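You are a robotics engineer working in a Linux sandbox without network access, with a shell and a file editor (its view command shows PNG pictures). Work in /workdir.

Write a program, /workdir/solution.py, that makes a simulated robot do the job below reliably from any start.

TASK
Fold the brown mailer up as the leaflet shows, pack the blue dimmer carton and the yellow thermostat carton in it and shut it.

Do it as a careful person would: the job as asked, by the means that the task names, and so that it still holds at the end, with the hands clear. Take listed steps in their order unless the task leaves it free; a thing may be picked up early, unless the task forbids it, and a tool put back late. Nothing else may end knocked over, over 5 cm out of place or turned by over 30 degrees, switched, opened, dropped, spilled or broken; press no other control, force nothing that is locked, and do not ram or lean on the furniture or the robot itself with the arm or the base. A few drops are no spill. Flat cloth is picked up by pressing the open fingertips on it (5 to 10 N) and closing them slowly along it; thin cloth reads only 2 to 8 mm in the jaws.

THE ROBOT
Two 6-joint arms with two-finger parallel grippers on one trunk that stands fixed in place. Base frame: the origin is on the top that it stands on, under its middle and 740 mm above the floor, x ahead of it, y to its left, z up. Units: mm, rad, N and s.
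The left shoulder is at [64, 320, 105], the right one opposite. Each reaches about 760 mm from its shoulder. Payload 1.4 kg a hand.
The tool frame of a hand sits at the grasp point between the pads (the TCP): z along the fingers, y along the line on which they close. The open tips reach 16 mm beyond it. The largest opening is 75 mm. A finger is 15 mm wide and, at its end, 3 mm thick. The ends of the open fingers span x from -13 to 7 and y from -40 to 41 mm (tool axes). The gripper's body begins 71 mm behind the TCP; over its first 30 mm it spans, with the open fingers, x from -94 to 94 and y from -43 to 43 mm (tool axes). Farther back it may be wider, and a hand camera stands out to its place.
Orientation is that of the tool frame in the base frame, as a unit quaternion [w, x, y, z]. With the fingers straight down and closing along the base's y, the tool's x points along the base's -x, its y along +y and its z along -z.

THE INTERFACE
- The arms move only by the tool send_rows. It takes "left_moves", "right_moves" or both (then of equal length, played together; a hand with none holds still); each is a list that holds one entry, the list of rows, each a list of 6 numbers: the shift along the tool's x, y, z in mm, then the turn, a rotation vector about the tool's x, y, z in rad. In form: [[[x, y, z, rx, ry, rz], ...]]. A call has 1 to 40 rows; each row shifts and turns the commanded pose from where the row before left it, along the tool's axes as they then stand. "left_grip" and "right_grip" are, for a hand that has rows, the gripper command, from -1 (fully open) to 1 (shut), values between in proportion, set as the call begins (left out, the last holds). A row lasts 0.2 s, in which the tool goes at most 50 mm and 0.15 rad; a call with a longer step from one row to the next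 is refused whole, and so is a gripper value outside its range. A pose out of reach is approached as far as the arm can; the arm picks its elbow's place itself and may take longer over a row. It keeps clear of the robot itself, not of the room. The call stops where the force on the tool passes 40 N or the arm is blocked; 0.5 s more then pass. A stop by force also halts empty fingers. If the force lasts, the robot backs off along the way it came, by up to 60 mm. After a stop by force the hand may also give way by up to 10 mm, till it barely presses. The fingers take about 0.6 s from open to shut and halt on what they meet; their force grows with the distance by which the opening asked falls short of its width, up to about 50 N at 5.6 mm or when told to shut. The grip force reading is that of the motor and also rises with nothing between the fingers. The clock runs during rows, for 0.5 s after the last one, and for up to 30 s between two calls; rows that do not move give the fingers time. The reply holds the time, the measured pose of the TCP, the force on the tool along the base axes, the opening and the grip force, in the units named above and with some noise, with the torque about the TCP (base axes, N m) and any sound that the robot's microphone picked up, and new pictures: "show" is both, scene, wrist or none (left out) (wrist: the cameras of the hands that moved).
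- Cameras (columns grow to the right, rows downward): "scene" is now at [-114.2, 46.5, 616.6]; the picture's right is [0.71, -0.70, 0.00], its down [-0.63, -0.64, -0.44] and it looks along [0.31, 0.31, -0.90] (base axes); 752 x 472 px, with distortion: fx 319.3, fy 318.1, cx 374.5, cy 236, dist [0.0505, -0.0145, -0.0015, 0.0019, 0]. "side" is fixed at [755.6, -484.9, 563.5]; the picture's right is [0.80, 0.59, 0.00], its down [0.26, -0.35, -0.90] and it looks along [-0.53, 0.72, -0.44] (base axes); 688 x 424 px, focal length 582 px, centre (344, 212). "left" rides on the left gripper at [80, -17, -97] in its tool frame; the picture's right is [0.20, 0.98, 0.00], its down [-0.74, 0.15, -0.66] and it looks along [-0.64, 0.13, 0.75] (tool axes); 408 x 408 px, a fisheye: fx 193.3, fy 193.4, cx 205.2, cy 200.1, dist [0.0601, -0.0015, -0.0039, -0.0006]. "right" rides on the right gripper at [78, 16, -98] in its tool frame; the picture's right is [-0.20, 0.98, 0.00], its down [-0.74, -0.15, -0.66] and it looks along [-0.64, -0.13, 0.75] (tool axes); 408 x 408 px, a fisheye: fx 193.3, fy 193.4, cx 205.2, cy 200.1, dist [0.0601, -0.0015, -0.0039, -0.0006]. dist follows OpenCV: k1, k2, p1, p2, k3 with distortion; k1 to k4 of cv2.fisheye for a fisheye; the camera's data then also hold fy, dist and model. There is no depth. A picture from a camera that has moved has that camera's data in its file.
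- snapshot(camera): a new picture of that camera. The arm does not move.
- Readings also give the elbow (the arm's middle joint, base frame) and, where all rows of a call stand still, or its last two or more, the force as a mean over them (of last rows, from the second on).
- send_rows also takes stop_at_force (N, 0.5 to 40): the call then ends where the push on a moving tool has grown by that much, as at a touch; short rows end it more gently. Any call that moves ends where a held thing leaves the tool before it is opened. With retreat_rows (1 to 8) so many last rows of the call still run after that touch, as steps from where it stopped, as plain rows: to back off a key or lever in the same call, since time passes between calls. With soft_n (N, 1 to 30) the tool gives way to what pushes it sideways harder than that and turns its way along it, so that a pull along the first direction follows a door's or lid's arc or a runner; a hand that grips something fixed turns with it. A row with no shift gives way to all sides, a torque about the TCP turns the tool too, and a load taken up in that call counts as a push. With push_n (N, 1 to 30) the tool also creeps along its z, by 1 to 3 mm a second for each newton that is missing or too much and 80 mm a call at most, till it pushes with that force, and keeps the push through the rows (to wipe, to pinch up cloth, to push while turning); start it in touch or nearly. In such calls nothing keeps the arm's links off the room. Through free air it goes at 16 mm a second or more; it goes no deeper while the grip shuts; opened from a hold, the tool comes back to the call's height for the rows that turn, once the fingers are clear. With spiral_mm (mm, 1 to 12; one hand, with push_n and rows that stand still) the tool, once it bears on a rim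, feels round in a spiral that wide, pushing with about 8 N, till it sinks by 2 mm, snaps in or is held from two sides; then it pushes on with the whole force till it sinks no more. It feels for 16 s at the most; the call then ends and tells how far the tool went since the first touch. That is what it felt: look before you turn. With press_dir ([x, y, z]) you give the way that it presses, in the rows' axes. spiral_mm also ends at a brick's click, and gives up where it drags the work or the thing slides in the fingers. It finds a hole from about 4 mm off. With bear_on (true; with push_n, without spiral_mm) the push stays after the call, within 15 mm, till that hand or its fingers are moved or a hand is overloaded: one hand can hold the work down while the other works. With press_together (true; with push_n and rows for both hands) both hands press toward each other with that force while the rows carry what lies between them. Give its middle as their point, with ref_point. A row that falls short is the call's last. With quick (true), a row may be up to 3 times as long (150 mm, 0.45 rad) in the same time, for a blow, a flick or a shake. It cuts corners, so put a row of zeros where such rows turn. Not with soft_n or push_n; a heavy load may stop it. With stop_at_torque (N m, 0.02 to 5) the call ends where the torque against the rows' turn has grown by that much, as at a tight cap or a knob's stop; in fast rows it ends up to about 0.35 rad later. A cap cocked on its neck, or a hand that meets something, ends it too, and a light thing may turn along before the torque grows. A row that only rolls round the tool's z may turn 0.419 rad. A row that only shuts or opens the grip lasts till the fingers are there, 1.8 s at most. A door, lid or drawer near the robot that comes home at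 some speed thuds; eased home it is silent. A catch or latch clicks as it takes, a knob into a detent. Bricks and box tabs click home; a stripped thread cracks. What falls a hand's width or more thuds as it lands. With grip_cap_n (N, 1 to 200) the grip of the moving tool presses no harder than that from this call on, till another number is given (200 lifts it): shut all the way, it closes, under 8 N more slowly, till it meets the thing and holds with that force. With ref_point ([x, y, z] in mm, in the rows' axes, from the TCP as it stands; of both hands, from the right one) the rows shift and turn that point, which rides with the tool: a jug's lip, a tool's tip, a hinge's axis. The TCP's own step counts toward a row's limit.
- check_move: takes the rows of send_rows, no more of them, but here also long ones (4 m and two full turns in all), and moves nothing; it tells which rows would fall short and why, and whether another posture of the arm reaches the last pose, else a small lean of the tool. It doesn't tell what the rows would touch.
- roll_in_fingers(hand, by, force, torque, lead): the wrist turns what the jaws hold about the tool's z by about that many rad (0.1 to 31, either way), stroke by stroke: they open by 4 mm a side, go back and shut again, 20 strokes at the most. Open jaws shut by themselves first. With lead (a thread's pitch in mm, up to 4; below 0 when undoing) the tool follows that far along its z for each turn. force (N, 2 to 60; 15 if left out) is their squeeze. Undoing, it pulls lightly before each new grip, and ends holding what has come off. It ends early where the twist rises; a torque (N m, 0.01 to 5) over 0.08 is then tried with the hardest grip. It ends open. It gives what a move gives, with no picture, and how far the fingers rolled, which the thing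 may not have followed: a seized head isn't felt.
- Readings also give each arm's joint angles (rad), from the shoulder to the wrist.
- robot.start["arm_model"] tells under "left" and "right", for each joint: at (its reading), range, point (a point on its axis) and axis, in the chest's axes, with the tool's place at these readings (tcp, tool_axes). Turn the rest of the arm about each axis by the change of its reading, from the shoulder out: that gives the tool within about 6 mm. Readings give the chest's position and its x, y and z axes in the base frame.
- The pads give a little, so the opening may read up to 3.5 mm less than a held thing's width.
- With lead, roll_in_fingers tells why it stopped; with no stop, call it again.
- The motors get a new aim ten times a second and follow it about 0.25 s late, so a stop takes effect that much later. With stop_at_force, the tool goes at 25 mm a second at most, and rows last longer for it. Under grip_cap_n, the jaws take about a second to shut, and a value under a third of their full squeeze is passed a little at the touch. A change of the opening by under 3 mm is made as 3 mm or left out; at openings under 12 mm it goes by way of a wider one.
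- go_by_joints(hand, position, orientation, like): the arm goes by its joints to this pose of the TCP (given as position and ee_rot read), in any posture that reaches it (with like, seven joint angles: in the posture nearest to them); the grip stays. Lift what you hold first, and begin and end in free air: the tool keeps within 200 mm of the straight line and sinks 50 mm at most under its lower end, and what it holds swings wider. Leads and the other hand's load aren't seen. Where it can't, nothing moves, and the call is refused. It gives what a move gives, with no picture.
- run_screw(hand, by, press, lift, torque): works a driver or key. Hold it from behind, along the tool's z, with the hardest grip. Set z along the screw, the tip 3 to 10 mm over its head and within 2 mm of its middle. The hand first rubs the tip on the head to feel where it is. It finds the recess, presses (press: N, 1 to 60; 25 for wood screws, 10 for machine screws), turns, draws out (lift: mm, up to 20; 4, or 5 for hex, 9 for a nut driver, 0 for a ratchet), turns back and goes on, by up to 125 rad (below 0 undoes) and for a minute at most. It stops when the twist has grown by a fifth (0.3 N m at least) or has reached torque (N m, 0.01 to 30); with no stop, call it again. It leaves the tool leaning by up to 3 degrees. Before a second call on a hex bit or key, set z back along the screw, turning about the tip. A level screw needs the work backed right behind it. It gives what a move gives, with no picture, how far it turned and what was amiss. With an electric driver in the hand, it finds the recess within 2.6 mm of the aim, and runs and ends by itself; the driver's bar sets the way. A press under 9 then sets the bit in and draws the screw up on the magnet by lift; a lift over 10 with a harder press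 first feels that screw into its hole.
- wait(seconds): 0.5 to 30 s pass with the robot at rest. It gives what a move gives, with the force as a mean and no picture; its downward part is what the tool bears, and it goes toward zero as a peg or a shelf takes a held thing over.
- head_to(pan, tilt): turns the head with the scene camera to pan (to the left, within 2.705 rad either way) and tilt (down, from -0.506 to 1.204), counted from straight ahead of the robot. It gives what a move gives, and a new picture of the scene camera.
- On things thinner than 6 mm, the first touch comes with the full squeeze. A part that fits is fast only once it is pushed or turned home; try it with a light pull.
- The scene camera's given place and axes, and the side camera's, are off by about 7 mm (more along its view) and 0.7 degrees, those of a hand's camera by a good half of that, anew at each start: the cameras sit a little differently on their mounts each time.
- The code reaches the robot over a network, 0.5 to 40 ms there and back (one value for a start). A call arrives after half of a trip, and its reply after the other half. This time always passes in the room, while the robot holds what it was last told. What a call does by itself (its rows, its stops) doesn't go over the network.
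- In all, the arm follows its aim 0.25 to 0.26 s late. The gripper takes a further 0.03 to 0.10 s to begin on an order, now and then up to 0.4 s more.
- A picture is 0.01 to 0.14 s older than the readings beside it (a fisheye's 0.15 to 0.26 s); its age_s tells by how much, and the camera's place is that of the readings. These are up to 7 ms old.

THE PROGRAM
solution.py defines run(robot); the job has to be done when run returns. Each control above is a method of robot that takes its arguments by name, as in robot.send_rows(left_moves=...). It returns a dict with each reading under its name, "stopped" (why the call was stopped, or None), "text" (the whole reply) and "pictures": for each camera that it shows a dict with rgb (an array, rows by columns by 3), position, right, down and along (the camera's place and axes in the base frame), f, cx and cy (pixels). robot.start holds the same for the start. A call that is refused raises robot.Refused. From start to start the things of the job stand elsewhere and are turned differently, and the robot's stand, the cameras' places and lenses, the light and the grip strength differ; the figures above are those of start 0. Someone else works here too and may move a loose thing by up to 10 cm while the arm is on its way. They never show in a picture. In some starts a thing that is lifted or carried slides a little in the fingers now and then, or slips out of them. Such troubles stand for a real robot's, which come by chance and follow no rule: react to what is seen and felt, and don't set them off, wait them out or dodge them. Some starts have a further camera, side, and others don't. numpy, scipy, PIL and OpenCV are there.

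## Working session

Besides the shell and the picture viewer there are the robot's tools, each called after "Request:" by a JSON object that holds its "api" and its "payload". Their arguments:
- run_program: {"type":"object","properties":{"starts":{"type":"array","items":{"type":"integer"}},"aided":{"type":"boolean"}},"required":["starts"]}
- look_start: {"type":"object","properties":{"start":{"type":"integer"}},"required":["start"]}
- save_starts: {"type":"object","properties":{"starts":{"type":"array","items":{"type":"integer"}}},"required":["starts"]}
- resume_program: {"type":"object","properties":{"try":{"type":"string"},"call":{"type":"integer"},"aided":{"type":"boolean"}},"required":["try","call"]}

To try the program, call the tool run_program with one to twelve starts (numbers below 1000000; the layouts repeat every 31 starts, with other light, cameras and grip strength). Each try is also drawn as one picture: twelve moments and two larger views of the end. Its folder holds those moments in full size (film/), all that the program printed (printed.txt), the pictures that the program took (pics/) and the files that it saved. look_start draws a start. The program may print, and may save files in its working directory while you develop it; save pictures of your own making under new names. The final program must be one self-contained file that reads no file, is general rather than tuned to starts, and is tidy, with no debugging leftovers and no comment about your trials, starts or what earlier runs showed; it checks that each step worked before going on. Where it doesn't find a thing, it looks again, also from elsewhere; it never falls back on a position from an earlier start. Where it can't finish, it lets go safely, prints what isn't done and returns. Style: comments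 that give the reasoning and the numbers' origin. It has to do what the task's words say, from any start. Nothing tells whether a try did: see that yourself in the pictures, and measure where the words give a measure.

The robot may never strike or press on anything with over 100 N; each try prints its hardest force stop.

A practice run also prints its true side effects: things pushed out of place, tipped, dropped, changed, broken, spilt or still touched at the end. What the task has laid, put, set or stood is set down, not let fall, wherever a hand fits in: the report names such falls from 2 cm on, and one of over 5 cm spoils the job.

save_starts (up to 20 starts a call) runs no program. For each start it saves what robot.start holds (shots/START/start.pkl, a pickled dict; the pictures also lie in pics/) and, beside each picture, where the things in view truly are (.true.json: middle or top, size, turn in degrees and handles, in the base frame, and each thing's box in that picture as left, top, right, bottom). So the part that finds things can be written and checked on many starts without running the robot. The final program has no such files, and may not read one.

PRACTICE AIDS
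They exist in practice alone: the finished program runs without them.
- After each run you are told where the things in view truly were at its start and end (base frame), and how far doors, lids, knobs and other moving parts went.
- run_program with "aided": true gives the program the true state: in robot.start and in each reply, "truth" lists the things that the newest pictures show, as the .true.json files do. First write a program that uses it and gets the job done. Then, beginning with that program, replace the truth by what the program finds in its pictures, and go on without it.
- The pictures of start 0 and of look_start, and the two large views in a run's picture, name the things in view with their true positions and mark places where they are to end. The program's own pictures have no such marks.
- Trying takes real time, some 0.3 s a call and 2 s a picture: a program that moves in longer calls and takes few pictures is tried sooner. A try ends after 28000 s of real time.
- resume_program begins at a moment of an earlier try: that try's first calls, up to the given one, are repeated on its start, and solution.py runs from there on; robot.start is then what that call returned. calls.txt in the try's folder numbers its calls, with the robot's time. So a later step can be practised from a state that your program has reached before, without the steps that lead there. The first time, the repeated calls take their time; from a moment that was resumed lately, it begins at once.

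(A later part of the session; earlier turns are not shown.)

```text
truly, parts that move: brown mailer left lid wing turns from 90 (shut) to 0 (open) degrees: 0 at the start, 0 to 1.2 on the way, 1.1 at the end; brown mailer left back ear turns from 90 (shut) to 0 (open) degrees: 0 at the start, 0 to 0.9 on the way, 0.9 at the end; brown mailer left inner wall turns from 90 (shut) to 0 (open) degrees: 0 at the start, 0 to 0.1 on the way, 0.1 at the end; brown mailer left wall top turns from 90 (shut) to 0 (open) degrees: 0 at the start, 0 to 0.3 on the way, 0.3 at the end; brown mailer left outer wall turns from 90 (shut) to 0 (open) degrees: -0 at the start, -0 to 0.7 on the way, 0.1 at the end; brown mailer lid turns from 90 (shut) to 0 (open) degrees: -0 at the start, -0 to 0.3 on the way, 0.1 at the end; brown mailer tuck flap turns from 90 (shut) to 0 (open) degrees: -0 at the start, -0 to 0.2 on the way, 0.1 at the end; brown mailer right inner wall turns from 90 (shut) to 0 (open) degrees: 0 at the start, 0 to 0.3 on the way, 0.2 at the end
Not done: raise the back wall; raise the front wall; fold the right ears in; fold the left ears in; crease the right side wall; crease the left side wall; roll the right side wall over; roll the left side wall over; pack the blue dimmer carton; pack the yellow thermostat carton; fold the wings and the tuck; lower the lid; tuck the lid in; press the lid shut

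start 22: the program ran to its end; ended at 1226 s after 517 calls; force stops 2, the hardest at 40 N; side effects: none; picture: runs/088_start22/film.png
truly, at the start (base frame, mm): brown mailer middle [154.0, 117.0, 2.0], turned -105.0 degrees; blue dimmer carton middle [244.0, -169.0, 19.0], turned -150.0 degrees; brown mailer inside top [158.0, 116.0, 3.0], turned -105.0 degrees; yellow thermostat carton middle [290.0, -246.0, 17.0], turned -150.0 degrees; brown mailer left lid wing middle [355.0, 173.0, 2.0], turned to 0.0 degrees (shut 90.0, open 0.0); order board middle [266.0, -206.0, 4.0], turned -150.0 degrees; brown mailer left back ear middle [270.0, 207.0, 2.0], turned to 0.0 degrees (shut 90.0, open 0.0); brown mailer left inner wall middle [204.0, 305.0, 2.0], turned to 0.0 degrees (shut 90.0, open 0.0); brown mailer left wall top middle [195.0, 272.0, 2.0], turned to 0.0 degrees (shut 90.0, open 0.0); mailer leaflet middle [569.0, 110.0, 133.0], turned -108.0 degrees; brown mailer left outer wall middle [186.0, 238.0, 2.0], turned to -0.0 degrees (shut 90.0, open 0.0); brown mailer lid middle [327.0, 71.0, 2.0], turned to -0.0 degrees (shut 90.0, open 0.0); brown mailer tuck flap middle [409.0, 49.0, 2.0], turned to -0.0 degrees (shut 90.0, open 0.0); brown mailer back wall middle [241.0, 94.0, 2.0], turned to -0.0 degrees (shut 90.0, open 0.0); brown mailer right lid wing middle [301.0, -31.0, 2.0], turned to 0.0 degrees (shut 90.0, open 0.0); brown mailer left front ear middle [97.0, 253.0, 2.0], turned to -0.0 degrees (shut 90.0, open 0.0)
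truly, at the end (base frame, mm): brown mailer middle [294.0, 46.0, 2.0], turned -68.0 degrees; blue dimmer carton middle [244.0, -169.0, 19.0], turned -150.0 degrees; brown mailer inside top [297.0, 47.0, 3.0], turned -68.0 degrees; yellow thermostat carton middle [290.0, -246.0, 17.0], turned -150.0 degrees; order board middle [266.0, -206.0, 4.0], turned -150.0 degrees; brown mailer left inner wall middle [228.0, 208.0, 33.0], turned to 63.2 degrees (shut 90.0, open 0.0); brown mailer left wall top middle [234.0, 194.0, 4.0], turned to 1.6 degrees (shut 90.0, open 0.0); brown mailer left lid wing middle [313.0, 167.0, 123.0], turned to -1.4 degrees (shut 90.0, open 0.0); brown mailer right wall top middle [343.0, -77.0, 54.0], turned to 41.6 degrees (shut 90.0, open 0.0); brown mailer left outer wall middle [247.0, 162.0, 3.0], turned to 2.0 degrees (shut 90.0, open 0.0); brown mailer left back ear middle [290.0, 147.0, 33.0], turned to 79.2 degrees (shut 90.0, open 0.0); brown mailer right inner wall middle [332.0, -48.0, 64.0], turned to 75.7 degrees (shut 90.0, open 0.0); brown mailer right outer wall middle [336.0, -59.0, 26.0], turned to 51.5 degrees (shut 90.0, open 0.0); brown mailer right front ear middle [298.0, -50.0, 31.0], turned to 88.0 degrees (shut 90.0, open 0.0); brown mailer left front ear middle [230.0, 118.0, 31.0], turned to 87.3 degrees (shut 90.0, open 0.0); brown mailer right lid wing middle [365.0, -23.0, 123.0], turned to 70.0 degrees (shut 90.0, open 0.0)
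truly, parts that move: brown mailer left lid wing turns from 90 (shut) to 0 (open) degrees: 0 at the start, -1.4 to 7.4 on the way, -1.4 at the end; brown mailer left back ear turns from 90 (shut) to 0 (open) degrees: 0 at the start, -45.7 to 141.7 on the way, 79.2 at the end; brown mailer left inner wall turns from 90 (shut) to 0 (open) degrees: 0 at the start, 0 to 112.3 on the way, 63.2 at the end; brown mailer left wall top turns from 90 (shut) to 0 (open) degrees: 0 at the start, 0 to 12.5 on the way, 1.6 at the end; brown mailer left outer wall turns from 90 (shut) to 0 (open) degrees: -0 at the start, -0.1 to 14.9 on the way, 2 at the end; brown mailer lid turns from 90 (shut) to 0 (open) degrees: -0 at the start, -1.4 to 24.8 on the way, 0.8 at the end; brown mailer tuck flap turns from 90 (shut) to 0 (open) degrees: -0 at the start, -5.6 to 6.6 on the way, 1.1 at the end; brown mailer back wall turns from 90 (shut) to 0 (open) degrees: -0 at the start, -0 to 153.4 on the way, 88.1 at the end
Not done: roll the right side wall over; roll the left side wall over; pack the blue dimmer carton; pack the yellow thermostat carton; fold the wings and the tuck; lower the lid; tuck the lid in; press the lid shut

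start 15: the program ran to its end; ended at 1222 s after 479 calls; force stops 0; side effects: none; picture: runs/088_start15/film.png
truly, at the start (base frame, mm): brown mailer middle [178.0, -177.0, 2.0], turned 59.0 degrees; blue dimmer carton middle [385.0, 104.0, 19.0], turned -125.0 degrees; brown mailer inside top [175.0, -175.0, 3.0], turned 59.0 degrees; yellow thermostat carton middle [458.0, 52.0, 17.0], turned -125.0 degrees; order board middle [420.0, 79.0, 4.0], turned -125.0 degrees; brown mailer front wall middle [255.0, -224.0, 2.0], turned to 0.0 degrees (shut 90.0, open 0.0); brown mailer right front ear middle [315.0, -125.0, 2.0], turned to -0.0 degrees (shut 90.0, open 0.0); brown mailer left front ear middle [194.0, -323.0, 2.0], turned to -0.0 degrees (shut 90.0, open 0.0); brown mailer right inner wall middle [279.0, -12.0, 2.0], turned to 0.0 degrees (shut 90.0, open 0.0); brown mailer right outer wall middle [243.0, -71.0, 2.0], turned to -0.0 degrees (shut 90.0, open 0.0); brown mailer left outer wall middle [113.0, -284.0, 2.0], turned to -0.0 degrees (shut 90.0, open 0.0); brown mailer right wall top middle [261.0, -41.0, 2.0], turned to 0.0 degrees (shut 90.0, open 0.0); brown mailer left wall top middle [95.0, -314.0, 2.0], turned to 0.0 degrees (shut 90.0, open 0.0); brown mailer left inner wall middle [77.0, -343.0, 2.0], turned to 0.0 degrees (shut 90.0, open 0.0); brown mailer back wall middle [101.0, -130.0, 2.0], turned to -0.0 degrees (shut 90.0, open 0.0); brown mailer right back ear middle [163.0, -32.0, 2.0], turned to 0.0 degrees (shut 90.0, open 0.0)
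truly, at the end (base frame, mm): brown mailer middle [262.0, -134.0, 2.0], turned -99.0 degrees; blue dimmer carton middle [385.0, 104.0, 19.0], turned -125.0 degrees; brown mailer inside top [266.0, -135.0, 3.0], turned -99.0 degrees; yellow thermostat carton middle [458.0, 52.0, 17.0], turned -125.0 degrees; brown mailer right inner wall middle [236.0, -296.0, 45.0], turned to 17.4 degrees (shut 90.0, open 0.0); brown mailer right wall top middle [237.0, -290.0, 11.0], turned to 58.1 degrees (shut 90.0, open 0.0); brown mailer right lid wing middle [304.0, -246.0, 123.0], turned to 24.1 degrees (shut 90.0, open 0.0); brown mailer right outer wall middle [242.0, -258.0, 5.0], turned to 6.1 degrees (shut 90.0, open 0.0); brown mailer right back ear middle [282.0, -235.0, 33.0], turned to 77.2 degrees (shut 90.0, open 0.0); brown mailer right front ear middle [216.0, -220.0, 31.0], turned to 85.3 degrees (shut 90.0, open 0.0); brown mailer lid middle [329.0, -145.0, 122.0], turned to -1.4 degrees (shut 90.0, open 0.0); brown mailer back wall middle [322.0, -144.0, 33.0], turned to 86.2 degrees (shut 90.0, open 0.0); brown mailer tuck flap middle [338.0, -146.0, 206.0], turned to -0.9 degrees (shut 90.0, open 0.0); brown mailer front wall middle [205.0, -125.0, 33.0], turned to 92.0 degrees (shut 90.0, open 0.0); brown mailer left back ear middle [310.0, -50.0, 33.0], turned to 88.1 degrees (shut 90.0, open 0.0); brown mailer left front ear middle [245.0, -39.0, 31.0], turned to 85.4 degrees (shut 90.0, open 0.0)
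truly, parts that move: brown mailer front wall turns from 90 (shut) to 0 (open) degrees: 0 at the start, 0 to 159.4 on the way, 92 at the end; brown mailer right front ear turns from 90 (shut) to 0 (open) degrees: -0 at the start, -72.4 to 150 on the way, 85.3 at the end; brown mailer left front ear turns from 90 (shut) to 0 (open) degrees: -0 at the start, -71 to 149 on the way, 85.4 at the end; brown mailer right inner wall turns from 90 (shut) to 0 (open) degrees: 0 at the start, 0 to 45.5 on the way, 17.4 at the end; brown mailer right outer wall turns from 90 (shut) to 0 (open) degrees: -0 at the start, -0.1 to 29.6 on the way, 6.1 at the end; brown mailer left outer wall turns from 90 (shut) to 0 (open) degrees: -0 at the start, -0.1 to 30 on the way, 6.3 at the end; brown mailer right wall top turns from 90 (shut) to 0 (open) degrees: 0 at the start, -0.1 to 103.9 on the way, 58.1 at the end; brown mailer left wall top turns from 90 (shut) to 0 (open) degrees: 0 at the start, -0.1 to 124.8 on the way, 70.9 at the end
Not done: roll the left side wall over; roll the right side wall over; pack the blue dimmer carton; pack the yellow thermostat carton; fold the wings and the tuck; lower the lid; tuck the lid in; press the lid shut

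start 3: the program ran to its end; ended at 1231 s after 526 calls; force stops 0; side effects: none; picture: runs/088_start3/film.png
truly, at the start (base frame, mm): brown mailer middle [200.0, -86.0, 2.0], turned 121.0 degrees; blue dimmer carton middle [177.0, 238.0, 19.0], turned -86.0 degrees; brown mailer inside top [197.0, -88.0, 3.0], turned 121.0 degrees; yellow thermostat carton middle [267.0, 244.0, 17.0], turned -86.0 degrees; brown mailer left inner wall middle [300.0, -253.0, 2.0], turned to 0.0 degrees (shut 90.0, open 0.0); brown mailer left wall top middle [282.0, -223.0, 2.0], turned to 0.0 degrees (shut 90.0, open 0.0); brown mailer left front ear middle [336.0, -140.0, 2.0], turned to -0.0 degrees (shut 90.0, open 0.0); brown mailer left outer wall middle [264.0, -194.0, 2.0], turned to -0.0 degrees (shut 90.0, open 0.0); order board middle [220.0, 241.0, 4.0], turned -86.0 degrees; brown mailer left back ear middle [183.0, -232.0, 2.0], turned to 0.0 degrees (shut 90.0, open 0.0); brown mailer front wall middle [278.0, -40.0, 2.0], turned to 0.0 degrees (shut 90.0, open 0.0); brown mailer right front ear middle [218.0, 59.0, 2.0], turned to -0.0 degrees (shut 90.0, open 0.0); brown mailer left lid wing middle [99.0, -269.0, 2.0], turned to 0.0 degrees (shut 90.0, open 0.0); brown mailer back wall middle [122.0, -132.0, 2.0], turned to -0.0 degrees (shut 90.0, open 0.0); brown mailer right inner wall middle [101.0, 81.0, 2.0], turned to 0.0 degrees (shut 90.0, open 0.0); brown mailer right wall top middle [119.0, 51.0, 2.0], turned to 0.0 degrees (shut 90.0, open 0.0)
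truly, at the end (base frame, mm): brown mailer middle [364.0, -65.0, 2.0], turned -96.0 degrees; blue dimmer carton middle [177.0, 238.0, 19.0], turned -86.0 degrees; brown mailer inside top [368.0, -65.0, 3.0], turned -96.0 degrees; yellow thermostat carton middle [267.0, 244.0, 17.0], turned -86.0 degrees; order board middle [220.0, 241.0, 4.0], turned -86.0 degrees; brown mailer right inner wall middle [348.0, -215.0, 50.0], turned to 22.6 degrees (shut 90.0, open 0.0); brown mailer right wall top middle [347.0, -220.0, 16.0], turned to 67.6 degrees (shut 90.0, open 0.0); brown mailer right outer wall middle [351.0, -189.0, 7.0], turned to 10.2 degrees (shut 90.0, open 0.0); brown mailer right front ear middle [320.0, -153.0, 33.0], turned to 83.8 degrees (shut 90.0, open 0.0); brown mailer right lid wing middle [391.0, -174.0, 118.0], turned to -0.6 degrees (shut 90.0, open 0.0); brown mailer right back ear middle [388.0, -162.0, 32.0], turned to 81.4 degrees (shut 90.0, open 0.0); brown mailer front wall middle [305.0, -58.0, 33.0], turned to 88.1 degrees (shut 90.0, open 0.0); brown mailer tuck flap middle [371.0, -66.0, 197.0], turned to 0.2 degrees (shut 90.0, open 0.0); brown mailer lid middle [403.0, -69.0, 118.0], turned to 23.8 degrees (shut 90.0, open 0.0); brown mailer back wall middle [424.0, -71.0, 33.0], turned to 88.5 degrees (shut 90.0, open 0.0); brown mailer left front ear middle [341.0, 28.0, 33.0], turned to 89.5 degrees (shut 90.0, open 0.0)
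truly, parts that move: brown mailer left inner wall turns from 90 (shut) to 0 (open) degrees: 0 at the start, 0 to 111.8 on the way, 95.6 at the end; brown mailer left wall top turns from 90 (shut) to 0 (open) degrees: 0 at the start, -0.2 to 100.4 on the way, 83.7 at the end; brown mailer left front ear turns from 90 (shut) to 0 (open) degrees: -0 at the start, -70 to 151.6 on the way, 89.5 at the end; brown mailer left outer wall turns from 90 (shut) to 0 (open) degrees: -0 at the start, -0.3 to 90.4 on the way, 89.6 at the end; brown mailer left back ear turns from 90 (shut) to 0 (open) degrees: 0 at the start, -76 to 150.9 on the way, 89.5 at the end; brown mailer front wall turns from 90 (shut) to 0 (open) degrees: 0 at the start, 0 to 159.8 on the way, 88.1 at the end; brown mailer right front ear turns from 90 (shut) to 0 (open) degrees: -0 at the start, -73.8 to 152 on the way, 83.8 at the end; brown mailer left lid wing turns from 90 (shut) to 0 (open) degrees: 0 at the start, -1.4 to 128.1 on the way, 81.5 at the end
Not done: roll the right side wall over; pack the blue dimmer carton; pack the yellow thermostat carton; fold the wings and the tuck; lower the lid; tuck the lid in; press the lid shut

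start 11: the program ran to its end; ended at 1161 s after 517 calls; force stops 1, the hardest at 40 N; side effects: none; picture: runs/088_start11/film.png
truly, at the start (base frame, mm): brown mailer middle [239.0, 215.0, 2.0], turned 95.0 degrees; blue dimmer carton middle [122.0, 601.0, 19.0], turned 165.0 degrees; brown mailer inside top [235.0, 215.0, 3.0], turned 95.0 degrees; yellow thermostat carton middle [98.0, 514.0, 17.0], turned 165.0 degrees; brown mailer right front ear middle [318.0, 338.0, 2.0], turned to -0.0 degrees (shut 90.0, open 0.0); brown mailer front wall middle [329.0, 223.0, 2.0], turned to 0.0 degrees (shut 90.0, open 0.0); brown mailer right outer wall middle [228.0, 340.0, 2.0], turned to -0.0 degrees (shut 90.0, open 0.0); brown mailer right wall top middle [225.0, 374.0, 2.0], turned to 0.0 degrees (shut 90.0, open 0.0); brown mailer left front ear middle [338.0, 107.0, 2.0], turned to -0.0 degrees (shut 90.0, open 0.0); brown mailer right inner wall middle [222.0, 408.0, 2.0], turned to 0.0 degrees (shut 90.0, open 0.0); brown mailer left outer wall middle [249.0, 90.0, 2.0], turned to -0.0 degrees (shut 90.0, open 0.0); brown mailer right back ear middle [140.0, 323.0, 2.0], turned to 0.0 degrees (shut 90.0, open 0.0); brown mailer back wall middle [148.0, 207.0, 2.0], turned to -0.0 degrees (shut 90.0, open 0.0); brown mailer left wall top middle [252.0, 56.0, 2.0], turned to 0.0 degrees (shut 90.0, open 0.0); brown mailer left inner wall middle [255.0, 22.0, 2.0], turned to 0.0 degrees (shut 90.0, open 0.0); brown mailer left back ear middle [160.0, 92.0, 2.0], turned to 0.0 degrees (shut 90.0, open 0.0)
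truly, at the end (base frame, mm): brown mailer middle [290.0, -21.0, 2.0], turned -81.0 degrees; brown mailer inside top [294.0, -21.0, 3.0], turned -81.0 degrees; order board middle [110.0, 559.0, 4.0], turned 165.0 degrees; brown mailer left wall top middle [265.0, 134.0, 11.0], turned to 67.1 degrees (shut 90.0, open 0.0); brown mailer left inner wall middle [267.0, 122.0, 42.0], turned to 41.4 degrees (shut 90.0, open 0.0); brown mailer right front ear middle [272.0, -115.0, 31.0], turned to 89.5 degrees (shut 90.0, open 0.0); brown mailer right wall top middle [304.0, -110.0, 65.0], turned to 84.2 degrees (shut 90.0, open 0.0); brown mailer right outer wall middle [304.0, -114.0, 33.0], turned to 89.6 degrees (shut 90.0, open 0.0); brown mailer right inner wall middle [303.0, -107.0, 34.0], turned to 95.1 degrees (shut 90.0, open 0.0); brown mailer right lid wing middle [367.0, -116.0, 123.0], turned to 0.3 degrees (shut 90.0, open 0.0); brown mailer left outer wall middle [270.0, 102.0, 4.0], turned to 5.4 degrees (shut 90.0, open 0.0); brown mailer right back ear middle [336.0, -105.0, 32.0], turned to 89.5 degrees (shut 90.0, open 0.0); brown mailer left lid wing middle [334.0, 92.0, 123.0], turned to -0.9 degrees (shut 90.0, open 0.0); brown mailer left back ear middle [308.0, 78.0, 32.0], turned to 78.8 degrees (shut 90.0, open 0.0); brown mailer left front ear middle [243.0, 66.0, 31.0], turned to 81.8 degrees (shut 90.0, open 0.0); brown mailer front wall middle [232.0, -30.0, 33.0], turned to 91.2 degrees (shut 90.0, open 0.0)
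truly, parts that move: brown mailer right front ear turns from 90 (shut) to 0 (open) degrees: -0 at the start, -72.2 to 157.7 on the way, 89.5 at the end; brown mailer front wall turns from 90 (shut) to 0 (open) degrees: 0 at the start, -0.1 to 159.9 on the way, 91.2 at the end; brown mailer right outer wall turns from 90 (shut) to 0 (open) degrees: -0 at the start, -1.5 to 90.4 on the way, 89.6 at the end; brown mailer right wall top turns from 90 (shut) to 0 (open) degrees: 0 at the start, -2.5 to 111.9 on the way, 84.2 at the end; brown mailer left front ear turns from 90 (shut) to 0 (open) degrees: -0 at the start, -74.1 to 150.1 on the way, 81.8 at the end; brown mailer right inner wall turns from 90 (shut) to 0 (open) degrees: 0 at the start, -7.7 to 105.9 on the way, 95.1 at the end; brown mailer left outer wall turns from 90 (shut) to 0 (open) degrees: -0 at the start, -0.2 to 29.8 on the way, 5.4 at the end; brown mailer right back ear turns from 90 (shut) to 0 (open) degrees: 0 at the start, -73.4 to 146 on the way, 89.5 at the end
Not done: roll the left side wall over; pack the blue dimmer carton; pack the yellow thermostat carton; fold the wings and the tuck; lower the lid; tuck the lid in; press the lid shut

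start 25: the program ran to its end; ended at 1190 s after 520 calls; force stops 0; side effects: none; picture: runs/088_start25/film.png
truly, at the start (base frame, mm): brown mailer middle [231.0, 165.0, 2.0], turned 88.0 degrees; blue dimmer carton middle [104.0, 461.0, 19.0], turned 91.0 degrees; brown mailer inside top [227.0, 165.0, 3.0], turned 88.0 degrees; yellow thermostat carton middle [14.0, 459.0, 17.0], turned 91.0 degrees; brown mailer right front ear middle [324.0, 278.0, 2.0], turned to -0.0 degrees (shut 90.0, open 0.0); brown mailer front wall middle [322.0, 162.0, 2.0], turned to 0.0 degrees (shut 90.0, open 0.0); brown mailer right outer wall middle [236.0, 290.0, 2.0], turned to -0.0 degrees (shut 90.0, open 0.0); brown mailer right wall top middle [237.0, 325.0, 2.0], turned to 0.0 degrees (shut 90.0, open 0.0); brown mailer right inner wall middle [238.0, 359.0, 2.0], turned to 0.0 degrees (shut 90.0, open 0.0); brown mailer right back ear middle [146.0, 284.0, 2.0], turned to 0.0 degrees (shut 90.0, open 0.0); brown mailer left front ear middle [317.0, 46.0, 2.0], turned to -0.0 degrees (shut 90.0, open 0.0); brown mailer back wall middle [141.0, 168.0, 2.0], turned to -0.0 degrees (shut 90.0, open 0.0); brown mailer left outer wall middle [227.0, 40.0, 2.0], turned to -0.0 degrees (shut 90.0, open 0.0); brown mailer left inner wall middle [225.0, -29.0, 2.0], turned to 0.0 degrees (shut 90.0, open 0.0); brown mailer left wall top middle [226.0, 5.0, 2.0], turned to 0.0 degrees (shut 90.0, open 0.0); brown mailer right lid wing middle [55.0, 276.0, 2.0], turned to 0.0 degrees (shut 90.0, open 0.0)
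truly, at the end (base frame, mm): brown mailer middle [324.0, -46.0, 2.0], turned -99.0 degrees; blue dimmer carton middle [104.0, 461.0, 19.0], turned 91.0 degrees; brown mailer inside top [328.0, -47.0, 3.0], turned -99.0 degrees; yellow thermostat carton middle [14.0, 459.0, 17.0], turned 91.0 degrees; order board middle [61.0, 460.0, 4.0], turned 91.0 degrees; brown mailer right inner wall middle [300.0, -206.0, 48.0], turned to 21.1 degrees (shut 90.0, open 0.0); brown mailer right wall top middle [300.0, -201.0, 14.0], turned to 54.6 degrees (shut 90.0, open 0.0); brown mailer right outer wall middle [305.0, -169.0, 6.0], turned to 8.4 degrees (shut 90.0, open 0.0); brown mailer right lid wing middle [383.0, -162.0, 122.0], turned to 0.8 degrees (shut 90.0, open 0.0); brown mailer right front ear middle [272.0, -133.0, 36.0], turned to 81.8 degrees (shut 90.0, open 0.0); brown mailer right back ear middle [347.0, -146.0, 35.0], turned to 78.2 degrees (shut 90.0, open 0.0); brown mailer left inner wall middle [347.0, 104.0, 46.0], turned to 16.3 degrees (shut 90.0, open 0.0); brown mailer left wall top middle [348.0, 109.0, 12.0], turned to 76.4 degrees (shut 90.0, open 0.0); brown mailer left front ear middle [300.0, 56.0, 36.0], turned to 72.8 degrees (shut 90.0, open 0.0); brown mailer left outer wall middle [343.0, 77.0, 5.0], turned to 6.4 degrees (shut 90.0, open 0.0); brown mailer front wall middle [261.0, -36.0, 32.0], turned to 80.3 degrees (shut 90.0, open 0.0)
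truly, parts that move: brown mailer right front ear turns from 90 (shut) to 0 (open) degrees: -0 at the start, -12.2 to 147 on the way, 81.8 at the end; brown mailer front wall turns from 90 (shut) to 0 (open) degrees: 0 at the start, 0 to 140.7 on the way, 80.3 at the end; brown mailer right outer wall turns from 90 (shut) to 0 (open) degrees: -0 at the start, -1.5 to 30.1 on the way, 8.4 at the end; brown mailer right wall top turns from 90 (shut) to 0 (open) degrees: 0 at the start, 0 to 98.2 on the way, 54.6 at the end; brown mailer right inner wall turns from 90 (shut) to 0 (open) degrees: 0 at the start, 0 to 52.4 on the way, 21.1 at the end; brown mailer right back ear turns from 90 (shut) to 0 (open) degrees: 0 at the start, -72.9 to 140.6 on the way, 78.2 at the end; brown mailer left front ear turns from 90 (shut) to 0 (open) degrees: -0 at the start, -12.2 to 146.4 on the way, 72.8 at the end; brown mailer back wall turns from 90 (shut) to 0 (open) degrees: -0 at the start, -0 to 161.2 on the way, 82.2 at the end
Not done: roll the left side wall over; roll the right side wall over; pack the blue dimmer carton; pack the yellow thermostat carton; fold the wings and the tuck; lower the lid; tuck the lid in; press the lid shut

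start 4: the program ran to its end; ended at 1125 s after 472 calls; force stops 0; side effects: none; picture: runs/088_start4/film.png
truly, at the start (base frame, mm): brown mailer middle [177.0, -83.0, 2.0], turned 110.0 degrees; blue dimmer carton middle [276.0, 244.0, 19.0], turned 122.0 degrees; brown mailer inside top [173.0, -84.0, 3.0], turned 110.0 degrees; yellow thermostat carton middle [200.0, 197.0, 17.0], turned 122.0 degrees; brown mailer left inner wall middle [242.0, -265.0, 2.0], turned to 0.0 degrees (shut 90.0, open 0.0); brown mailer left front ear middle [300.0, -162.0, 2.0], turned to -0.0 degrees (shut 90.0, open 0.0); order board middle [240.0, 221.0, 4.0], turned 122.0 degrees; brown mailer left wall top middle [230.0, -233.0, 2.0], turned to 0.0 degrees (shut 90.0, open 0.0); brown mailer left outer wall middle [218.0, -200.0, 2.0], turned to -0.0 degrees (shut 90.0, open 0.0); brown mailer left back ear middle [132.0, -222.0, 2.0], turned to 0.0 degrees (shut 90.0, open 0.0); brown mailer front wall middle [262.0, -52.0, 2.0], turned to 0.0 degrees (shut 90.0, open 0.0); brown mailer right front ear middle [222.0, 57.0, 2.0], turned to -0.0 degrees (shut 90.0, open 0.0); brown mailer right inner wall middle [112.0, 100.0, 2.0], turned to 0.0 degrees (shut 90.0, open 0.0); brown mailer right wall top middle [123.0, 68.0, 2.0], turned to 0.0 degrees (shut 90.0, open 0.0); brown mailer back wall middle [91.0, -113.0, 2.0], turned to -0.0 degrees (shut 90.0, open 0.0); brown mailer left lid wing middle [42.0, -242.0, 2.0], turned to 0.0 degrees (shut 90.0, open 0.0)
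truly, at the end (base frame, mm): brown mailer middle [304.0, -74.0, 2.0], turned -91.0 degrees; blue dimmer carton middle [276.0, 244.0, 19.0], turned 122.0 degrees; brown mailer inside top [308.0, -74.0, 3.0], turned -91.0 degrees; yellow thermostat carton middle [200.0, 197.0, 17.0], turned 122.0 degrees; brown mailer right inner wall middle [302.0, -230.0, 46.0], turned to 19.8 degrees (shut 90.0, open 0.0); brown mailer right wall top middle [302.0, -231.0, 12.0], turned to 67.0 degrees (shut 90.0, open 0.0); order board middle [240.0, 221.0, 4.0], turned 122.0 degrees; brown mailer right outer wall middle [302.0, -199.0, 5.0], turned to 6.6 degrees (shut 90.0, open 0.0); brown mailer right front ear middle [263.0, -166.0, 37.0], turned to 84.2 degrees (shut 90.0, open 0.0); brown mailer right lid wing middle [360.0, -180.0, 123.0], turned to -1.5 degrees (shut 90.0, open 0.0); brown mailer right back ear middle [335.0, -167.0, 31.0], turned to 83.8 degrees (shut 90.0, open 0.0); brown mailer front wall middle [238.0, -73.0, 32.0], turned to 77.3 degrees (shut 90.0, open 0.0); brown mailer left wall top middle [306.0, 83.0, 9.0], turned to 71.5 degrees (shut 90.0, open 0.0); brown mailer lid middle [361.0, -75.0, 122.0], turned to -1.2 degrees (shut 90.0, open 0.0); brown mailer left inner wall middle [306.0, 68.0, 39.0], turned to 44.4 degrees (shut 90.0, open 0.0); brown mailer tuck flap middle [360.0, -75.0, 207.0], turned to -1.3 degrees (shut 90.0, open 0.0)
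truly, parts that move: brown mailer left inner wall turns from 90 (shut) to 0 (open) degrees: 0 at the start, 0 to 87.2 on the way, 44.4 at the end; brown mailer left front ear turns from 90 (shut) to 0 (open) degrees: -0 at the start, -6.5 to 147 on the way, 62.5 at the end; brown mailer left wall top turns from 90 (shut) to 0 (open) degrees: 0 at the start, -1 to 135.2 on the way, 71.5 at the end; brown mailer left outer wall turns from 90 (shut) to 0 (open) degrees: -0 at the start, -2.5 to 29.5 on the way, 3.5 at the end; brown mailer left back ear turns from 90 (shut) to 0 (open) degrees: 0 at the start, -75.7 to 144.6 on the way, 80.4 at the end; brown mailer front wall turns from 90 (shut) to 0 (open) degrees: 0 at the start, 0 to 138 on the way, 77.3 at the end; brown mailer right front ear turns from 90 (shut) to 0 (open) degrees: -0 at the start, -6.5 to 150.6 on the way, 84.2 at the end; brown mailer right inner wall turns from 90 (shut) to 0 (open) degrees: 0 at the start, 0 to 47.8 on the way, 19.8 at the end
Not done: roll the left side wall over; roll the right side wall over; pack the blue dimmer carton; pack the yellow thermostat carton; fold the wings and the tuck; lower the lid; tuck the lid in; press the lid shut

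start 5: the program ran to its end; ended at 495 s after 216 calls; force stops 0; side effects: none; picture: runs/088_start5/film.png
truly, at the start (base frame, mm): brown mailer middle [211.0, 176.0, 2.0], turned 97.0 degrees; blue dimmer carton middle [249.0, 595.0, 19.0], turned 123.0 degrees; brown mailer inside top [207.0, 175.0, 3.0], turned 97.0 degrees; yellow thermostat carton middle [173.0, 546.0, 17.0], turned 123.0 degrees; brown mailer right front ear middle [284.0, 302.0, 2.0], turned to -0.0 degrees (shut 90.0, open 0.0); brown mailer front wall middle [300.0, 187.0, 2.0], turned to 0.0 degrees (shut 90.0, open 0.0); brown mailer right outer wall middle [195.0, 300.0, 2.0], turned to -0.0 degrees (shut 90.0, open 0.0); brown mailer right wall top middle [191.0, 335.0, 2.0], turned to 0.0 degrees (shut 90.0, open 0.0); brown mailer right inner wall middle [186.0, 369.0, 2.0], turned to 0.0 degrees (shut 90.0, open 0.0); brown mailer left front ear middle [314.0, 72.0, 2.0], turned to -0.0 degrees (shut 90.0, open 0.0); brown mailer right back ear middle [108.0, 280.0, 2.0], turned to 0.0 degrees (shut 90.0, open 0.0); brown mailer left outer wall middle [226.0, 52.0, 2.0], turned to -0.0 degrees (shut 90.0, open 0.0); brown mailer back wall middle [121.0, 165.0, 2.0], turned to -0.0 degrees (shut 90.0, open 0.0); brown mailer left wall top middle [231.0, 17.0, 2.0], turned to 0.0 degrees (shut 90.0, open 0.0); brown mailer left inner wall middle [235.0, -17.0, 2.0], turned to 0.0 degrees (shut 90.0, open 0.0); order board middle [212.0, 571.0, 4.0], turned 123.0 degrees
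truly, at the end (base frame, mm): brown mailer middle [281.0, 26.0, 2.0], turned -20.0 degrees; blue dimmer carton middle [249.0, 595.0, 19.0], turned 123.0 degrees; brown mailer inside top [282.0, 30.0, 3.0], turned -20.0 degrees; yellow thermostat carton middle [173.0, 546.0, 17.0], turned 123.0 degrees; brown mailer left lid wing middle [243.0, 232.0, 3.0], turned to 0.2 degrees (shut 90.0, open 0.0); order board middle [212.0, 571.0, 4.0], turned 123.0 degrees; brown mailer tuck flap middle [371.0, 275.0, 4.0], turned to 0.3 degrees (shut 90.0, open 0.0); brown mailer lid middle [342.0, 195.0, 3.0], turned to -0.6 degrees (shut 90.0, open 0.0); brown mailer left back ear middle [202.0, 150.0, 2.0], turned to 0.1 degrees (shut 90.0, open 0.0); brown mailer back wall middle [312.0, 112.0, 2.0], turned to 1.5 degrees (shut 90.0, open 0.0); brown mailer right lid wing middle [441.0, 160.0, 3.0], turned to 0.3 degrees (shut 90.0, open 0.0); brown mailer right front ear middle [362.0, -90.0, 22.0], turned to -0.2 degrees (shut 90.0, open 0.0); brown mailer left wall top middle [130.0, 81.0, 2.0], turned to 0.0 degrees (shut 90.0, open 0.0); brown mailer left inner wall middle [98.0, 93.0, 2.0], turned to -0.0 degrees (shut 90.0, open 0.0); brown mailer left outer wall middle [163.0, 69.0, 2.0], turned to 0.1 degrees (shut 90.0, open 0.0); brown mailer front wall middle [252.0, -51.0, 23.0], turned to 40.0 degrees (shut 90.0, open 0.0)
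truly, parts that move: brown mailer right front ear turns from 90 (shut) to 0 (open) degrees: -0 at the start, -0.2 to 0.3 on the way, -0.2 at the end; brown mailer front wall turns from 90 (shut) to 0 (open) degrees: 0 at the start, -0.7 to 76.5 on the way, 40 at the end; brown mailer right outer wall turns from 90 (shut) to 0 (open) degrees: -0 at the start, -0.1 to 1 on the way, 0 at the end; brown mailer right wall top turns from 90 (shut) to 0 (open) degrees: 0 at the start, -0.8 to 0.4 on the way, 0.2 at the end; brown mailer right inner wall turns from 90 (shut) to 0 (open) degrees: 0 at the start, -0.2 to 0 on the way, -0 at the end; brown mailer left front ear turns from 90 (shut) to 0 (open) degrees: -0 at the start, -0.6 to 0.4 on the way, -0.6 at the end; brown mailer right back ear turns from 90 (shut) to 0 (open) degrees: 0 at the start, 0 to 0.4 on the way, 0.1 at the end; brown mailer left outer wall turns from 90 (shut) to 0 (open) degrees: -0 at the start, -0.1 to 0.9 on the way, 0.1 at the end
Not done: raise the back wall; raise the front wall; fold the left ears in; fold the right ears in; crease the left side wall; crease the right side wall; roll the left side wall over; roll the right side wall over; pack the blue dimmer carton; pack the yellow thermostat carton; fold the wings and the tuck; lower the lid; tuck the lid in; press the lid shut

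start 6: the program ran to its end; ended at 481 s after 195 calls; force stops 0; side effects: none; picture: runs/088_start6/film.png
truly, at the start (base frame, mm): brown mailer middle [277.0, 204.0, 2.0], turned 112.0 degrees; blue dimmer carton middle [164.0, 552.0, 19.0], turned 72.0 degrees; brown mailer inside top [273.0, 203.0, 3.0], turned 112.0 degrees; yellow thermostat carton middle [78.0, 579.0, 17.0], turned 72.0 degrees; brown mailer front wall middle [360.0, 238.0, 2.0], turned to 0.0 degrees (shut 90.0, open 0.0); brown mailer right front ear middle [316.0, 345.0, 2.0], turned to -0.0 degrees (shut 90.0, open 0.0); brown mailer left front ear middle [403.0, 130.0, 2.0], turned to -0.0 degrees (shut 90.0, open 0.0); brown mailer right outer wall middle [230.0, 320.0, 2.0], turned to -0.0 degrees (shut 90.0, open 0.0); brown mailer right wall top middle [217.0, 353.0, 2.0], turned to 0.0 degrees (shut 90.0, open 0.0); brown mailer right inner wall middle [204.0, 384.0, 2.0], turned to 0.0 degrees (shut 90.0, open 0.0); brown mailer left outer wall middle [323.0, 88.0, 2.0], turned to -0.0 degrees (shut 90.0, open 0.0); brown mailer back wall middle [192.0, 170.0, 2.0], turned to -0.0 degrees (shut 90.0, open 0.0); brown mailer right back ear middle [150.0, 279.0, 2.0], turned to 0.0 degrees (shut 90.0, open 0.0); brown mailer left wall top middle [336.0, 56.0, 2.0], turned to 0.0 degrees (shut 90.0, open 0.0); brown mailer left inner wall middle [349.0, 24.0, 2.0], turned to 0.0 degrees (shut 90.0, open 0.0); brown mailer left back ear middle [237.0, 63.0, 2.0], turned to 0.0 degrees (shut 90.0, open 0.0)
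truly, at the end (base frame, mm): brown mailer middle [293.0, 0.0, 2.0], turned -90.0 degrees; blue dimmer carton middle [164.0, 552.0, 19.0], turned 72.0 degrees; brown mailer inside top [297.0, 0.0, 4.0], turned -90.0 degrees; yellow thermostat carton middle [78.0, 579.0, 17.0], turned 72.0 degrees; order board middle [123.0, 565.0, 4.0], turned 72.0 degrees; brown mailer right inner wall middle [293.0, -194.0, 2.0], turned to 0.0 degrees (shut 90.0, open 0.0); brown mailer left inner wall middle [294.0, 194.0, 2.0], turned to -0.0 degrees (shut 90.0, open 0.0); brown mailer right wall top middle [293.0, -160.0, 2.0], turned to -0.0 degrees (shut 90.0, open 0.0); brown mailer left wall top middle [293.0, 160.0, 2.0], turned to -0.1 degrees (shut 90.0, open 0.0); brown mailer right front ear middle [213.0, -112.0, 29.0], turned to -34.5 degrees (shut 90.0, open 0.0); brown mailer left front ear middle [214.0, 112.0, 29.0], turned to -33.2 degrees (shut 90.0, open 0.0); brown mailer right outer wall middle [293.0, -125.0, 2.0], turned to -0.0 degrees (shut 90.0, open 0.0); brown mailer left outer wall middle [293.0, 125.0, 2.0], turned to 0.1 degrees (shut 90.0, open 0.0); brown mailer right lid wing middle [364.0, -106.0, 122.0], turned to 0.2 degrees (shut 90.0, open 0.0); brown mailer left lid wing middle [365.0, 105.0, 122.0], turned to 0.7 degrees (shut 90.0, open 0.0); brown mailer right back ear middle [370.0, -112.0, 30.0], turned to -34.9 degrees (shut 90.0, open 0.0)
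truly, parts that move: brown mailer front wall turns from 90 (shut) to 0 (open) degrees: 0 at the start, 0 to 159.1 on the way, 77.2 at the end; brown mailer right front ear turns from 90 (shut) to 0 (open) degrees: -0 at the start, -71.4 to 0.2 on the way, -34.5 at the end; brown mailer left front ear turns from 90 (shut) to 0 (open) degrees: -0 at the start, -70.4 to 0.6 on the way, -33.2 at the end; brown mailer right outer wall turns from 90 (shut) to 0 (open) degrees: -0 at the start, -0 to 2.8 on the way, -0 at the end; brown mailer right wall top turns from 90 (shut) to 0 (open) degrees: 0 at the start, 0 to 0 on the way, -0 at the end; brown mailer right inner wall turns from 90 (shut) to 0 (open) degrees: 0 at the start, 0 to 0 on the way, 0 at the end; brown mailer left outer wall turns from 90 (shut) to 0 (open) degrees: -0 at the start, -0 to 2.7 on the way, 0.1 at the end; brown mailer back wall turns from 90 (shut) to 0 (open) degrees: -0 at the start, -0 to 161.1 on the way, 84.8 at the end
Not done: fold the right ears in; fold the left ears in; crease the right side wall; crease the left side wall; roll the right side wall over; roll the left side wall over; pack the blue dimmer carton; pack the yellow thermostat carton; fold the wings and the tuck; lower the lid; tuck the lid in; press the lid shut

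start 7: the program ran to its end; ended at 1003 s after 424 calls; force stops 0; side effects: none; picture: runs/088_start7/film.png
truly, at the start (base frame, mm): brown mailer middle [251.0, 238.0, 2.0], turned 75.0 degrees; blue dimmer carton middle [264.0, 589.0, 19.0], turned 120.0 degrees; brown mailer inside top [247.0, 239.0, 3.0], turned 75.0 degrees; yellow thermostat carton middle [186.0, 544.0, 17.0], turned 120.0 degrees; brown mailer right front ear middle [368.0, 326.0, 2.0], turned to -0.0 degrees (shut 90.0, open 0.0); brown mailer front wall middle [338.0, 214.0, 2.0], turned to 0.0 degrees (shut 90.0, open 0.0); brown mailer right outer wall middle [284.0, 358.0, 2.0], turned to -0.0 degrees (shut 90.0, open 0.0); brown mailer right wall top middle [294.0, 392.0, 2.0], turned to 0.0 degrees (shut 90.0, open 0.0); brown mailer right inner wall middle [303.0, 425.0, 2.0], turned to 0.0 degrees (shut 90.0, open 0.0); brown mailer left front ear middle [306.0, 102.0, 2.0], turned to -0.0 degrees (shut 90.0, open 0.0); brown mailer right back ear middle [196.0, 374.0, 2.0], turned to 0.0 degrees (shut 90.0, open 0.0); brown mailer back wall middle [164.0, 262.0, 2.0], turned to -0.0 degrees (shut 90.0, open 0.0); brown mailer left outer wall middle [218.0, 117.0, 2.0], turned to -0.0 degrees (shut 90.0, open 0.0); brown mailer left wall top middle [208.0, 84.0, 2.0], turned to 0.0 degrees (shut 90.0, open 0.0); brown mailer left back ear middle [134.0, 150.0, 2.0], turned to 0.0 degrees (shut 90.0, open 0.0); brown mailer right lid wing middle [105.0, 387.0, 2.0], turned to 0.0 degrees (shut 90.0, open 0.0)
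truly, at the end (base frame, mm): brown mailer middle [301.0, 26.0, 2.0], turned -90.0 degrees; blue dimmer carton middle [264.0, 589.0, 19.0], turned 120.0 degrees; brown mailer inside top [305.0, 26.0, 3.0], turned -90.0 degrees; yellow thermostat carton middle [186.0, 544.0, 17.0], turned 120.0 degrees; order board middle [227.0, 567.0, 4.0], turned 120.0 degrees; brown mailer left wall top middle [300.0, 182.0, 11.0], turned to 80.6 degrees (shut 90.0, open 0.0); brown mailer left inner wall middle [300.0, 163.0, 39.0], turned to 42.5 degrees (shut 90.0, open 0.0); brown mailer right inner wall middle [301.0, -138.0, 46.0], turned to 22.5 degrees (shut 90.0, open 0.0); brown mailer left outer wall middle [300.0, 151.0, 5.0], turned to 5.5 degrees (shut 90.0, open 0.0); brown mailer right wall top middle [301.0, -132.0, 12.0], turned to 52.0 degrees (shut 90.0, open 0.0); brown mailer left lid wing middle [361.0, 131.0, 123.0], turned to -1.1 degrees (shut 90.0, open 0.0); brown mailer left front ear middle [268.0, 117.0, 31.0], turned to 86.5 degrees (shut 90.0, open 0.0); brown mailer left back ear middle [333.0, 118.0, 32.0], turned to 84.1 degrees (shut 90.0, open 0.0); brown mailer right outer wall middle [301.0, -99.0, 5.0], turned to 7.1 degrees (shut 90.0, open 0.0); brown mailer right lid wing middle [361.0, -79.0, 123.0], turned to 0.3 degrees (shut 90.0, open 0.0); brown mailer right front ear middle [269.0, -66.0, 31.0], turned to 85.4 degrees (shut 90.0, open 0.0)
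truly, parts that move: brown mailer right front ear turns from 90 (shut) to 0 (open) degrees: -0 at the start, -69.8 to 152.5 on the way, 85.4 at the end; brown mailer front wall turns from 90 (shut) to 0 (open) degrees: 0 at the start, -0.1 to 159.5 on the way, 91.5 at the end; brown mailer right outer wall turns from 90 (shut) to 0 (open) degrees: -0 at the start, -0.1 to 31.1 on the way, 7.1 at the end; brown mailer right wall top turns from 90 (shut) to 0 (open) degrees: 0 at the start, -0.6 to 93.3 on the way, 52 at the end; brown mailer right inner wall turns from 90 (shut) to 0 (open) degrees: 0 at the start, 0 to 53 on the way, 22.5 at the end; brown mailer left front ear turns from 90 (shut) to 0 (open) degrees: -0 at the start, -73 to 154.3 on the way, 86.5 at the end; brown mailer right back ear turns from 90 (shut) to 0 (open) degrees: 0 at the start, -73.4 to 146.3 on the way, 82.5 at the end; brown mailer back wall turns from 90 (shut) to 0 (open) degrees: -0 at the start, -0 to 161.3 on the way, 90 at the end
Not done: roll the left side wall over; roll the right side wall over; pack the blue dimmer carton; pack the yellow thermostat carton; fold the wings and the tuck; lower the lid; tuck the lid in; press the lid shut
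```

```bash
cd /workdir; cat src/g_side.py
```

```text
# ------------------------------------------------------------------ the double side walls

ASTRIDE = (0, None, -90, 15)                                    # a finger on either side of a side wall


@contextmanager
def floor_held(holder):
    """A hand bears on the floor meanwhile. It leans away, since two upright hands need 175 mm between them."""
    point, leaning = vec(-25, -10, 4), (20, 0, -90, 15)
    holder.reach(point + vec(-10, 0, 85), leaning)
    holder.bear(point, leaning, -25 * UP)
    yield
    holder.go((point, leaning), (point + vec(-10, 0, 85), leaning))


@contextmanager
def walls_drawn(holder):
    """A hand holds both long walls upright meanwhile. At rest they may stand 10 degrees open, and then the ears' corners
    are too high for the side wall to close over. Both far ears fit in one grip, and stroked down they pull the walls in."""
    across = (0, None, -90, 27)
    holder.reach(vec(-99, 4, 90), across, 48)
    lag = holder.follow((vec(-99, 4, 50), across), (vec(-96, 4, 22), across), step=15)
    holder.go((vec(-91, 4, 22) + lag, across), opening=0, rest=6, grip_cap_n=6)
    holder.body.note('gripped ears')
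    holder.go((vec(-91, 4, 2) + lag, across), step=3, rest=2)
    holder.go((vec(-91, 4, -2) + lag, across), opening=0, rest=4, grip_cap_n=200)
    holder.body.note('drawn')
    yield
    holder.go((vec(-95, 4, 14), across), opening=40, rest=2)
    holder.go((vec(-98, 4, 90), across))


@contextmanager
def wall_held(holder):
    """A hand grips the finished side wall meanwhile, and bears down on it."""
    point, across = vec(-90, -12, 35), (0, None, -90, 32)
    holder.reach(point + 55 * UP, across, 40)
    holder.go((point, across), step=15, rest=0)
    holder.grip(point, across, 'side wall')
    holder.go((point, across, -10 * UP))
    yield
    holder.go((point, across), opening=30, rest=2)
    holder.go((point + 55 * UP, across))


def fold_ears(body, mailer, side):
    """Sweep both ears of one side round past square, so far that they stay within reach of the outer wall."""
    def swept(end, angle, attitude, radius=44, behind=5, force=0):
        # Half way up and near the free end: lower, the fingertip wedges under the ear; higher, it tips the wall.
        ray, ahead = vec(cosd(angle), -end * sind(angle), 0), vec(-sind(angle), -end * cosd(angle), 0)
        return vec(90, end * 65, 35) + radius * ray - behind * ahead, attitude, force * ahead

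    # The finger always leans 35 degrees or more away from the ear. Pressing the walls has left the ears bent back.
    angles = (0, 25, 50, 75, 100, 125, 148)
    front = [(tilt, toward, -90, 0) for tilt, toward in ((48, 125), (49, 135), (50, 150), (50, 167), (48, 178), (47, 178), (47, 178))]
    back = [(50, 180, -90, 0), (50, 179, -91, 0), (49, 170, -98, 0), (48, 157, -106, 0), (46, 143, -114, 0), (44, 128, -115, 0), (44, 118, -115, 0)]
    hand = hand_at(body, mailer, side)
    hand.reach(vec(175, -40, 65), front[1])
    with floor_held(hand.partner()):
        for end, name, attitudes in zip((-1, 1), side_creases(side), (front, back)):
            if mailer.angles[name] < 70:
                first = min(mailer.angles[name], 0)
                hand.go((vec(178, 50 * end, 50), attitudes[0]), swept(end, first, attitudes[0], 80, 22),
                        swept(end, first, attitudes[0], 44, 22), step=20, rest=0)
                # A finger that lags is drawn toward the crease, where it has less leverage and lags still more.
                hand.follow(*(swept(end, a, attitude, force=3) for a, attitude in zip(angles, attitudes)), step=10)
                body.wait(2)
                hand.go(swept(end, 105, attitudes[4]), (vec(125, 8 * end, 52), attitudes[3]), (vec(175, 10, 60), back[0]), step=18, rest=0)
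                mailer.angles[name] = 82


def right_walls(body, mailer, side):
    """Push the front and back walls upright again: a crease sticks anywhere within 18 degrees short of its rest."""
    hand, low, ahead = hand_at(body, mailer, side), (50, 180, -90, 0), (40, 130, -90, 0)
    hand.reach(vec(165, 135, 105), low)
    with floor_held(hand.partner()):
        hand.go((vec(112, 135, 105), low), rest=0)
        hand.go((vec(112, 62, 108), low), step=12)
        body.note('back')
        hand.go((vec(112, 110, 105), low), (vec(170, 110, 105), low), (vec(160, -70, 105), ahead), (vec(85, -110, 60), ahead),
                (vec(75, -100, 48), ahead), rest=0)
        hand.go((vec(75, -60, 50), ahead, vec(0, 2, 0)), step=10)
        body.note('front')
        hand.go((vec(80, -95, 52), ahead), (vec(130, -110, 85), ahead), rest=0)
    mailer.angles.update(back=86, front=86)


def crease_side(body, mailer, side):
    """Break the first of the two creases at the top of a side wall. Its spring, and that of the second crease if that is
    left unbroken, is what later drives the tabs into their slots. So the inner wall is gripped right up to it, and bent up."""
    outer, inner, upright = Crease((93.3, -12), (1, 0)), Crease((161, -12), (1, 0)), (4, 180, -90, 3)

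    def gripped(lift, angle, beyond=0):
        return outer.at(lift, 63) + outer.ray(angle) * beyond, (90 - angle, 180, -90, 8)

    hand, low = hand_at(body, mailer, side), gripped(0, 38)[1]
    hand.reach(inner.at(0, 85) + 45 * UP, upright)
    with floor_held(hand.partner()):
        prise(hand, inner, 62, upright, 52, 11, 3)
        hand.go(*((inner.at(0, radius) + z * UP, low) for radius, z in ((86, 28), (78, 9), (46, 9))), step=10, rest=0, opening=50)
        hand.go((inner.at(12, 37), low), *((outer.at(lift, radius), low) for lift, radius in ((14, 92), (24, 75), (32, 68))), step=14)
        hand.go(gripped(36, 38), opening=20, step=10)
        hand.grip(*gripped(38, 38), 'inner wall')
        hand.go(gripped(38, 65), gripped(30, 95), gripped(5, 116), step=10, rest=SET)
        body.note('twisted')
        hand.go(gripped(25, 85), step=12, rest=0)
        hand.go(gripped(25, 80, 20), opening=35, rest=2)
        hand.go(gripped(25, 75, 85))
        if body.variant(side):
            slant = (45, 180, -90, 8)
            hand.go((vec(215, -12, 85), slant), (vec(195, -12, 52), slant), opening=0, rest=0)
            hand.go(*((vec(x, -12, z), slant, vec(-push, 0, -down)) for x, z, push, down in ((160, 44, 2, 0), (140, 36, 2, 3), (128, 28, 1, 4))),
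                    step=8, rest=20)
            body.note('pushed over')
            hand.go((vec(145, -12, 45), slant), (vec(200, -12, 65), slant), step=15)
    mailer.angles.update(zip(side_creases(side)[2:], (15, 45, 25)))


def roll_over(hand):
    """The upper finger pushes the side wall up by the foot of the inner wall; the lower one then keeps it upright, and
    the upper one rolls the inner wall down over the ears."""
    slant = (45, 180, -90, 12)
    hand.go((vec(202, -15, 12), slant), (vec(184, -15, 9), slant), step=12, rest=0)
    hand.go(*((vec(x, -15, z), slant, vec(-push, 0, 0)) for x, z, push in ((166, 30, 1), (146, 41, 2), (125, 45, 3), (104, 48, 3), (96, 46, 4))), step=10)
    hand.body.note('up')
    for opening, x, z, tilt, push, down in ((46, 96, 44, 30, 3, 5), (48, 95, 38, 14, 3, 4), (38, 95, 26, 8, 3, 3), (31, 96, 18, 3, 0, 5), (26, 96, 13, 0, 0, 6)):
        hand.go((vec(x, -15, z), (tilt, 180, -90, 15), vec(-push, 0, -down)), opening=opening, step=8, rest=2)


def latch(hand):
    """Get the inner wall's two tabs into their slots. They drag on the floor and have to lift the wall by 3 mm, against the
    fingers' friction; only a hard pinch at the very foot does that. A light one, stroked down, then draws them in."""
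    def at(z):
        return vec(90, -15, z), ASTRIDE

    for _ in range(3):
        hand.go(at(14), step=15, rest=0)
        hand.go(at(14), opening=0, rest=5)
        if hand.arm.opening < 12:                     # three layers of card read 9
            break
        hand.go(at(4), opening=hand.arm.opening + 8, rest=2)
    hand.go(at(14), opening=0, rest=3, grip_cap_n=7)
    hand.go(at(-8), step=3, rest=2)
    hand.go(at(12), opening=30, rest=2, grip_cap_n=200)
    hand.go(at(85), rest=0)
    hand.go(at(78), opening=0, rest=2)
    hand.go(at(66), (*at(66), -18 * UP), step=5, rest=2)
    hand.go(at(66), at(90), step=15)


def roll_side(body, mailer, side):
    """Roll a side wall over and latch it. It is fast when its tabs click, or when it has stood by itself and is pressed again."""
    outer, top, inner = side_creases(side)[2:]
    hand, clicks = hand_at(body, mailer, side), body.clicks
    standing = mailer.angles[outer] > 78 and mailer.angles[top] + mailer.angles[inner] > 140
    hand.reach(*((vec(86, -15, 90), ASTRIDE, 50) if standing else (vec(222, -15, 35), (45, 180, -90, 12), 40)))
    with (wall_held if mailer.locked else walls_drawn)(hand.partner()):
        if not standing:
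            roll_over(hand)
        latch(hand)
    mailer.angles.update({outer: 90, top: 80, inner: 100})
    if standing or body.clicks > clicks or body.rehearses:
        mailer.lock(side)
```

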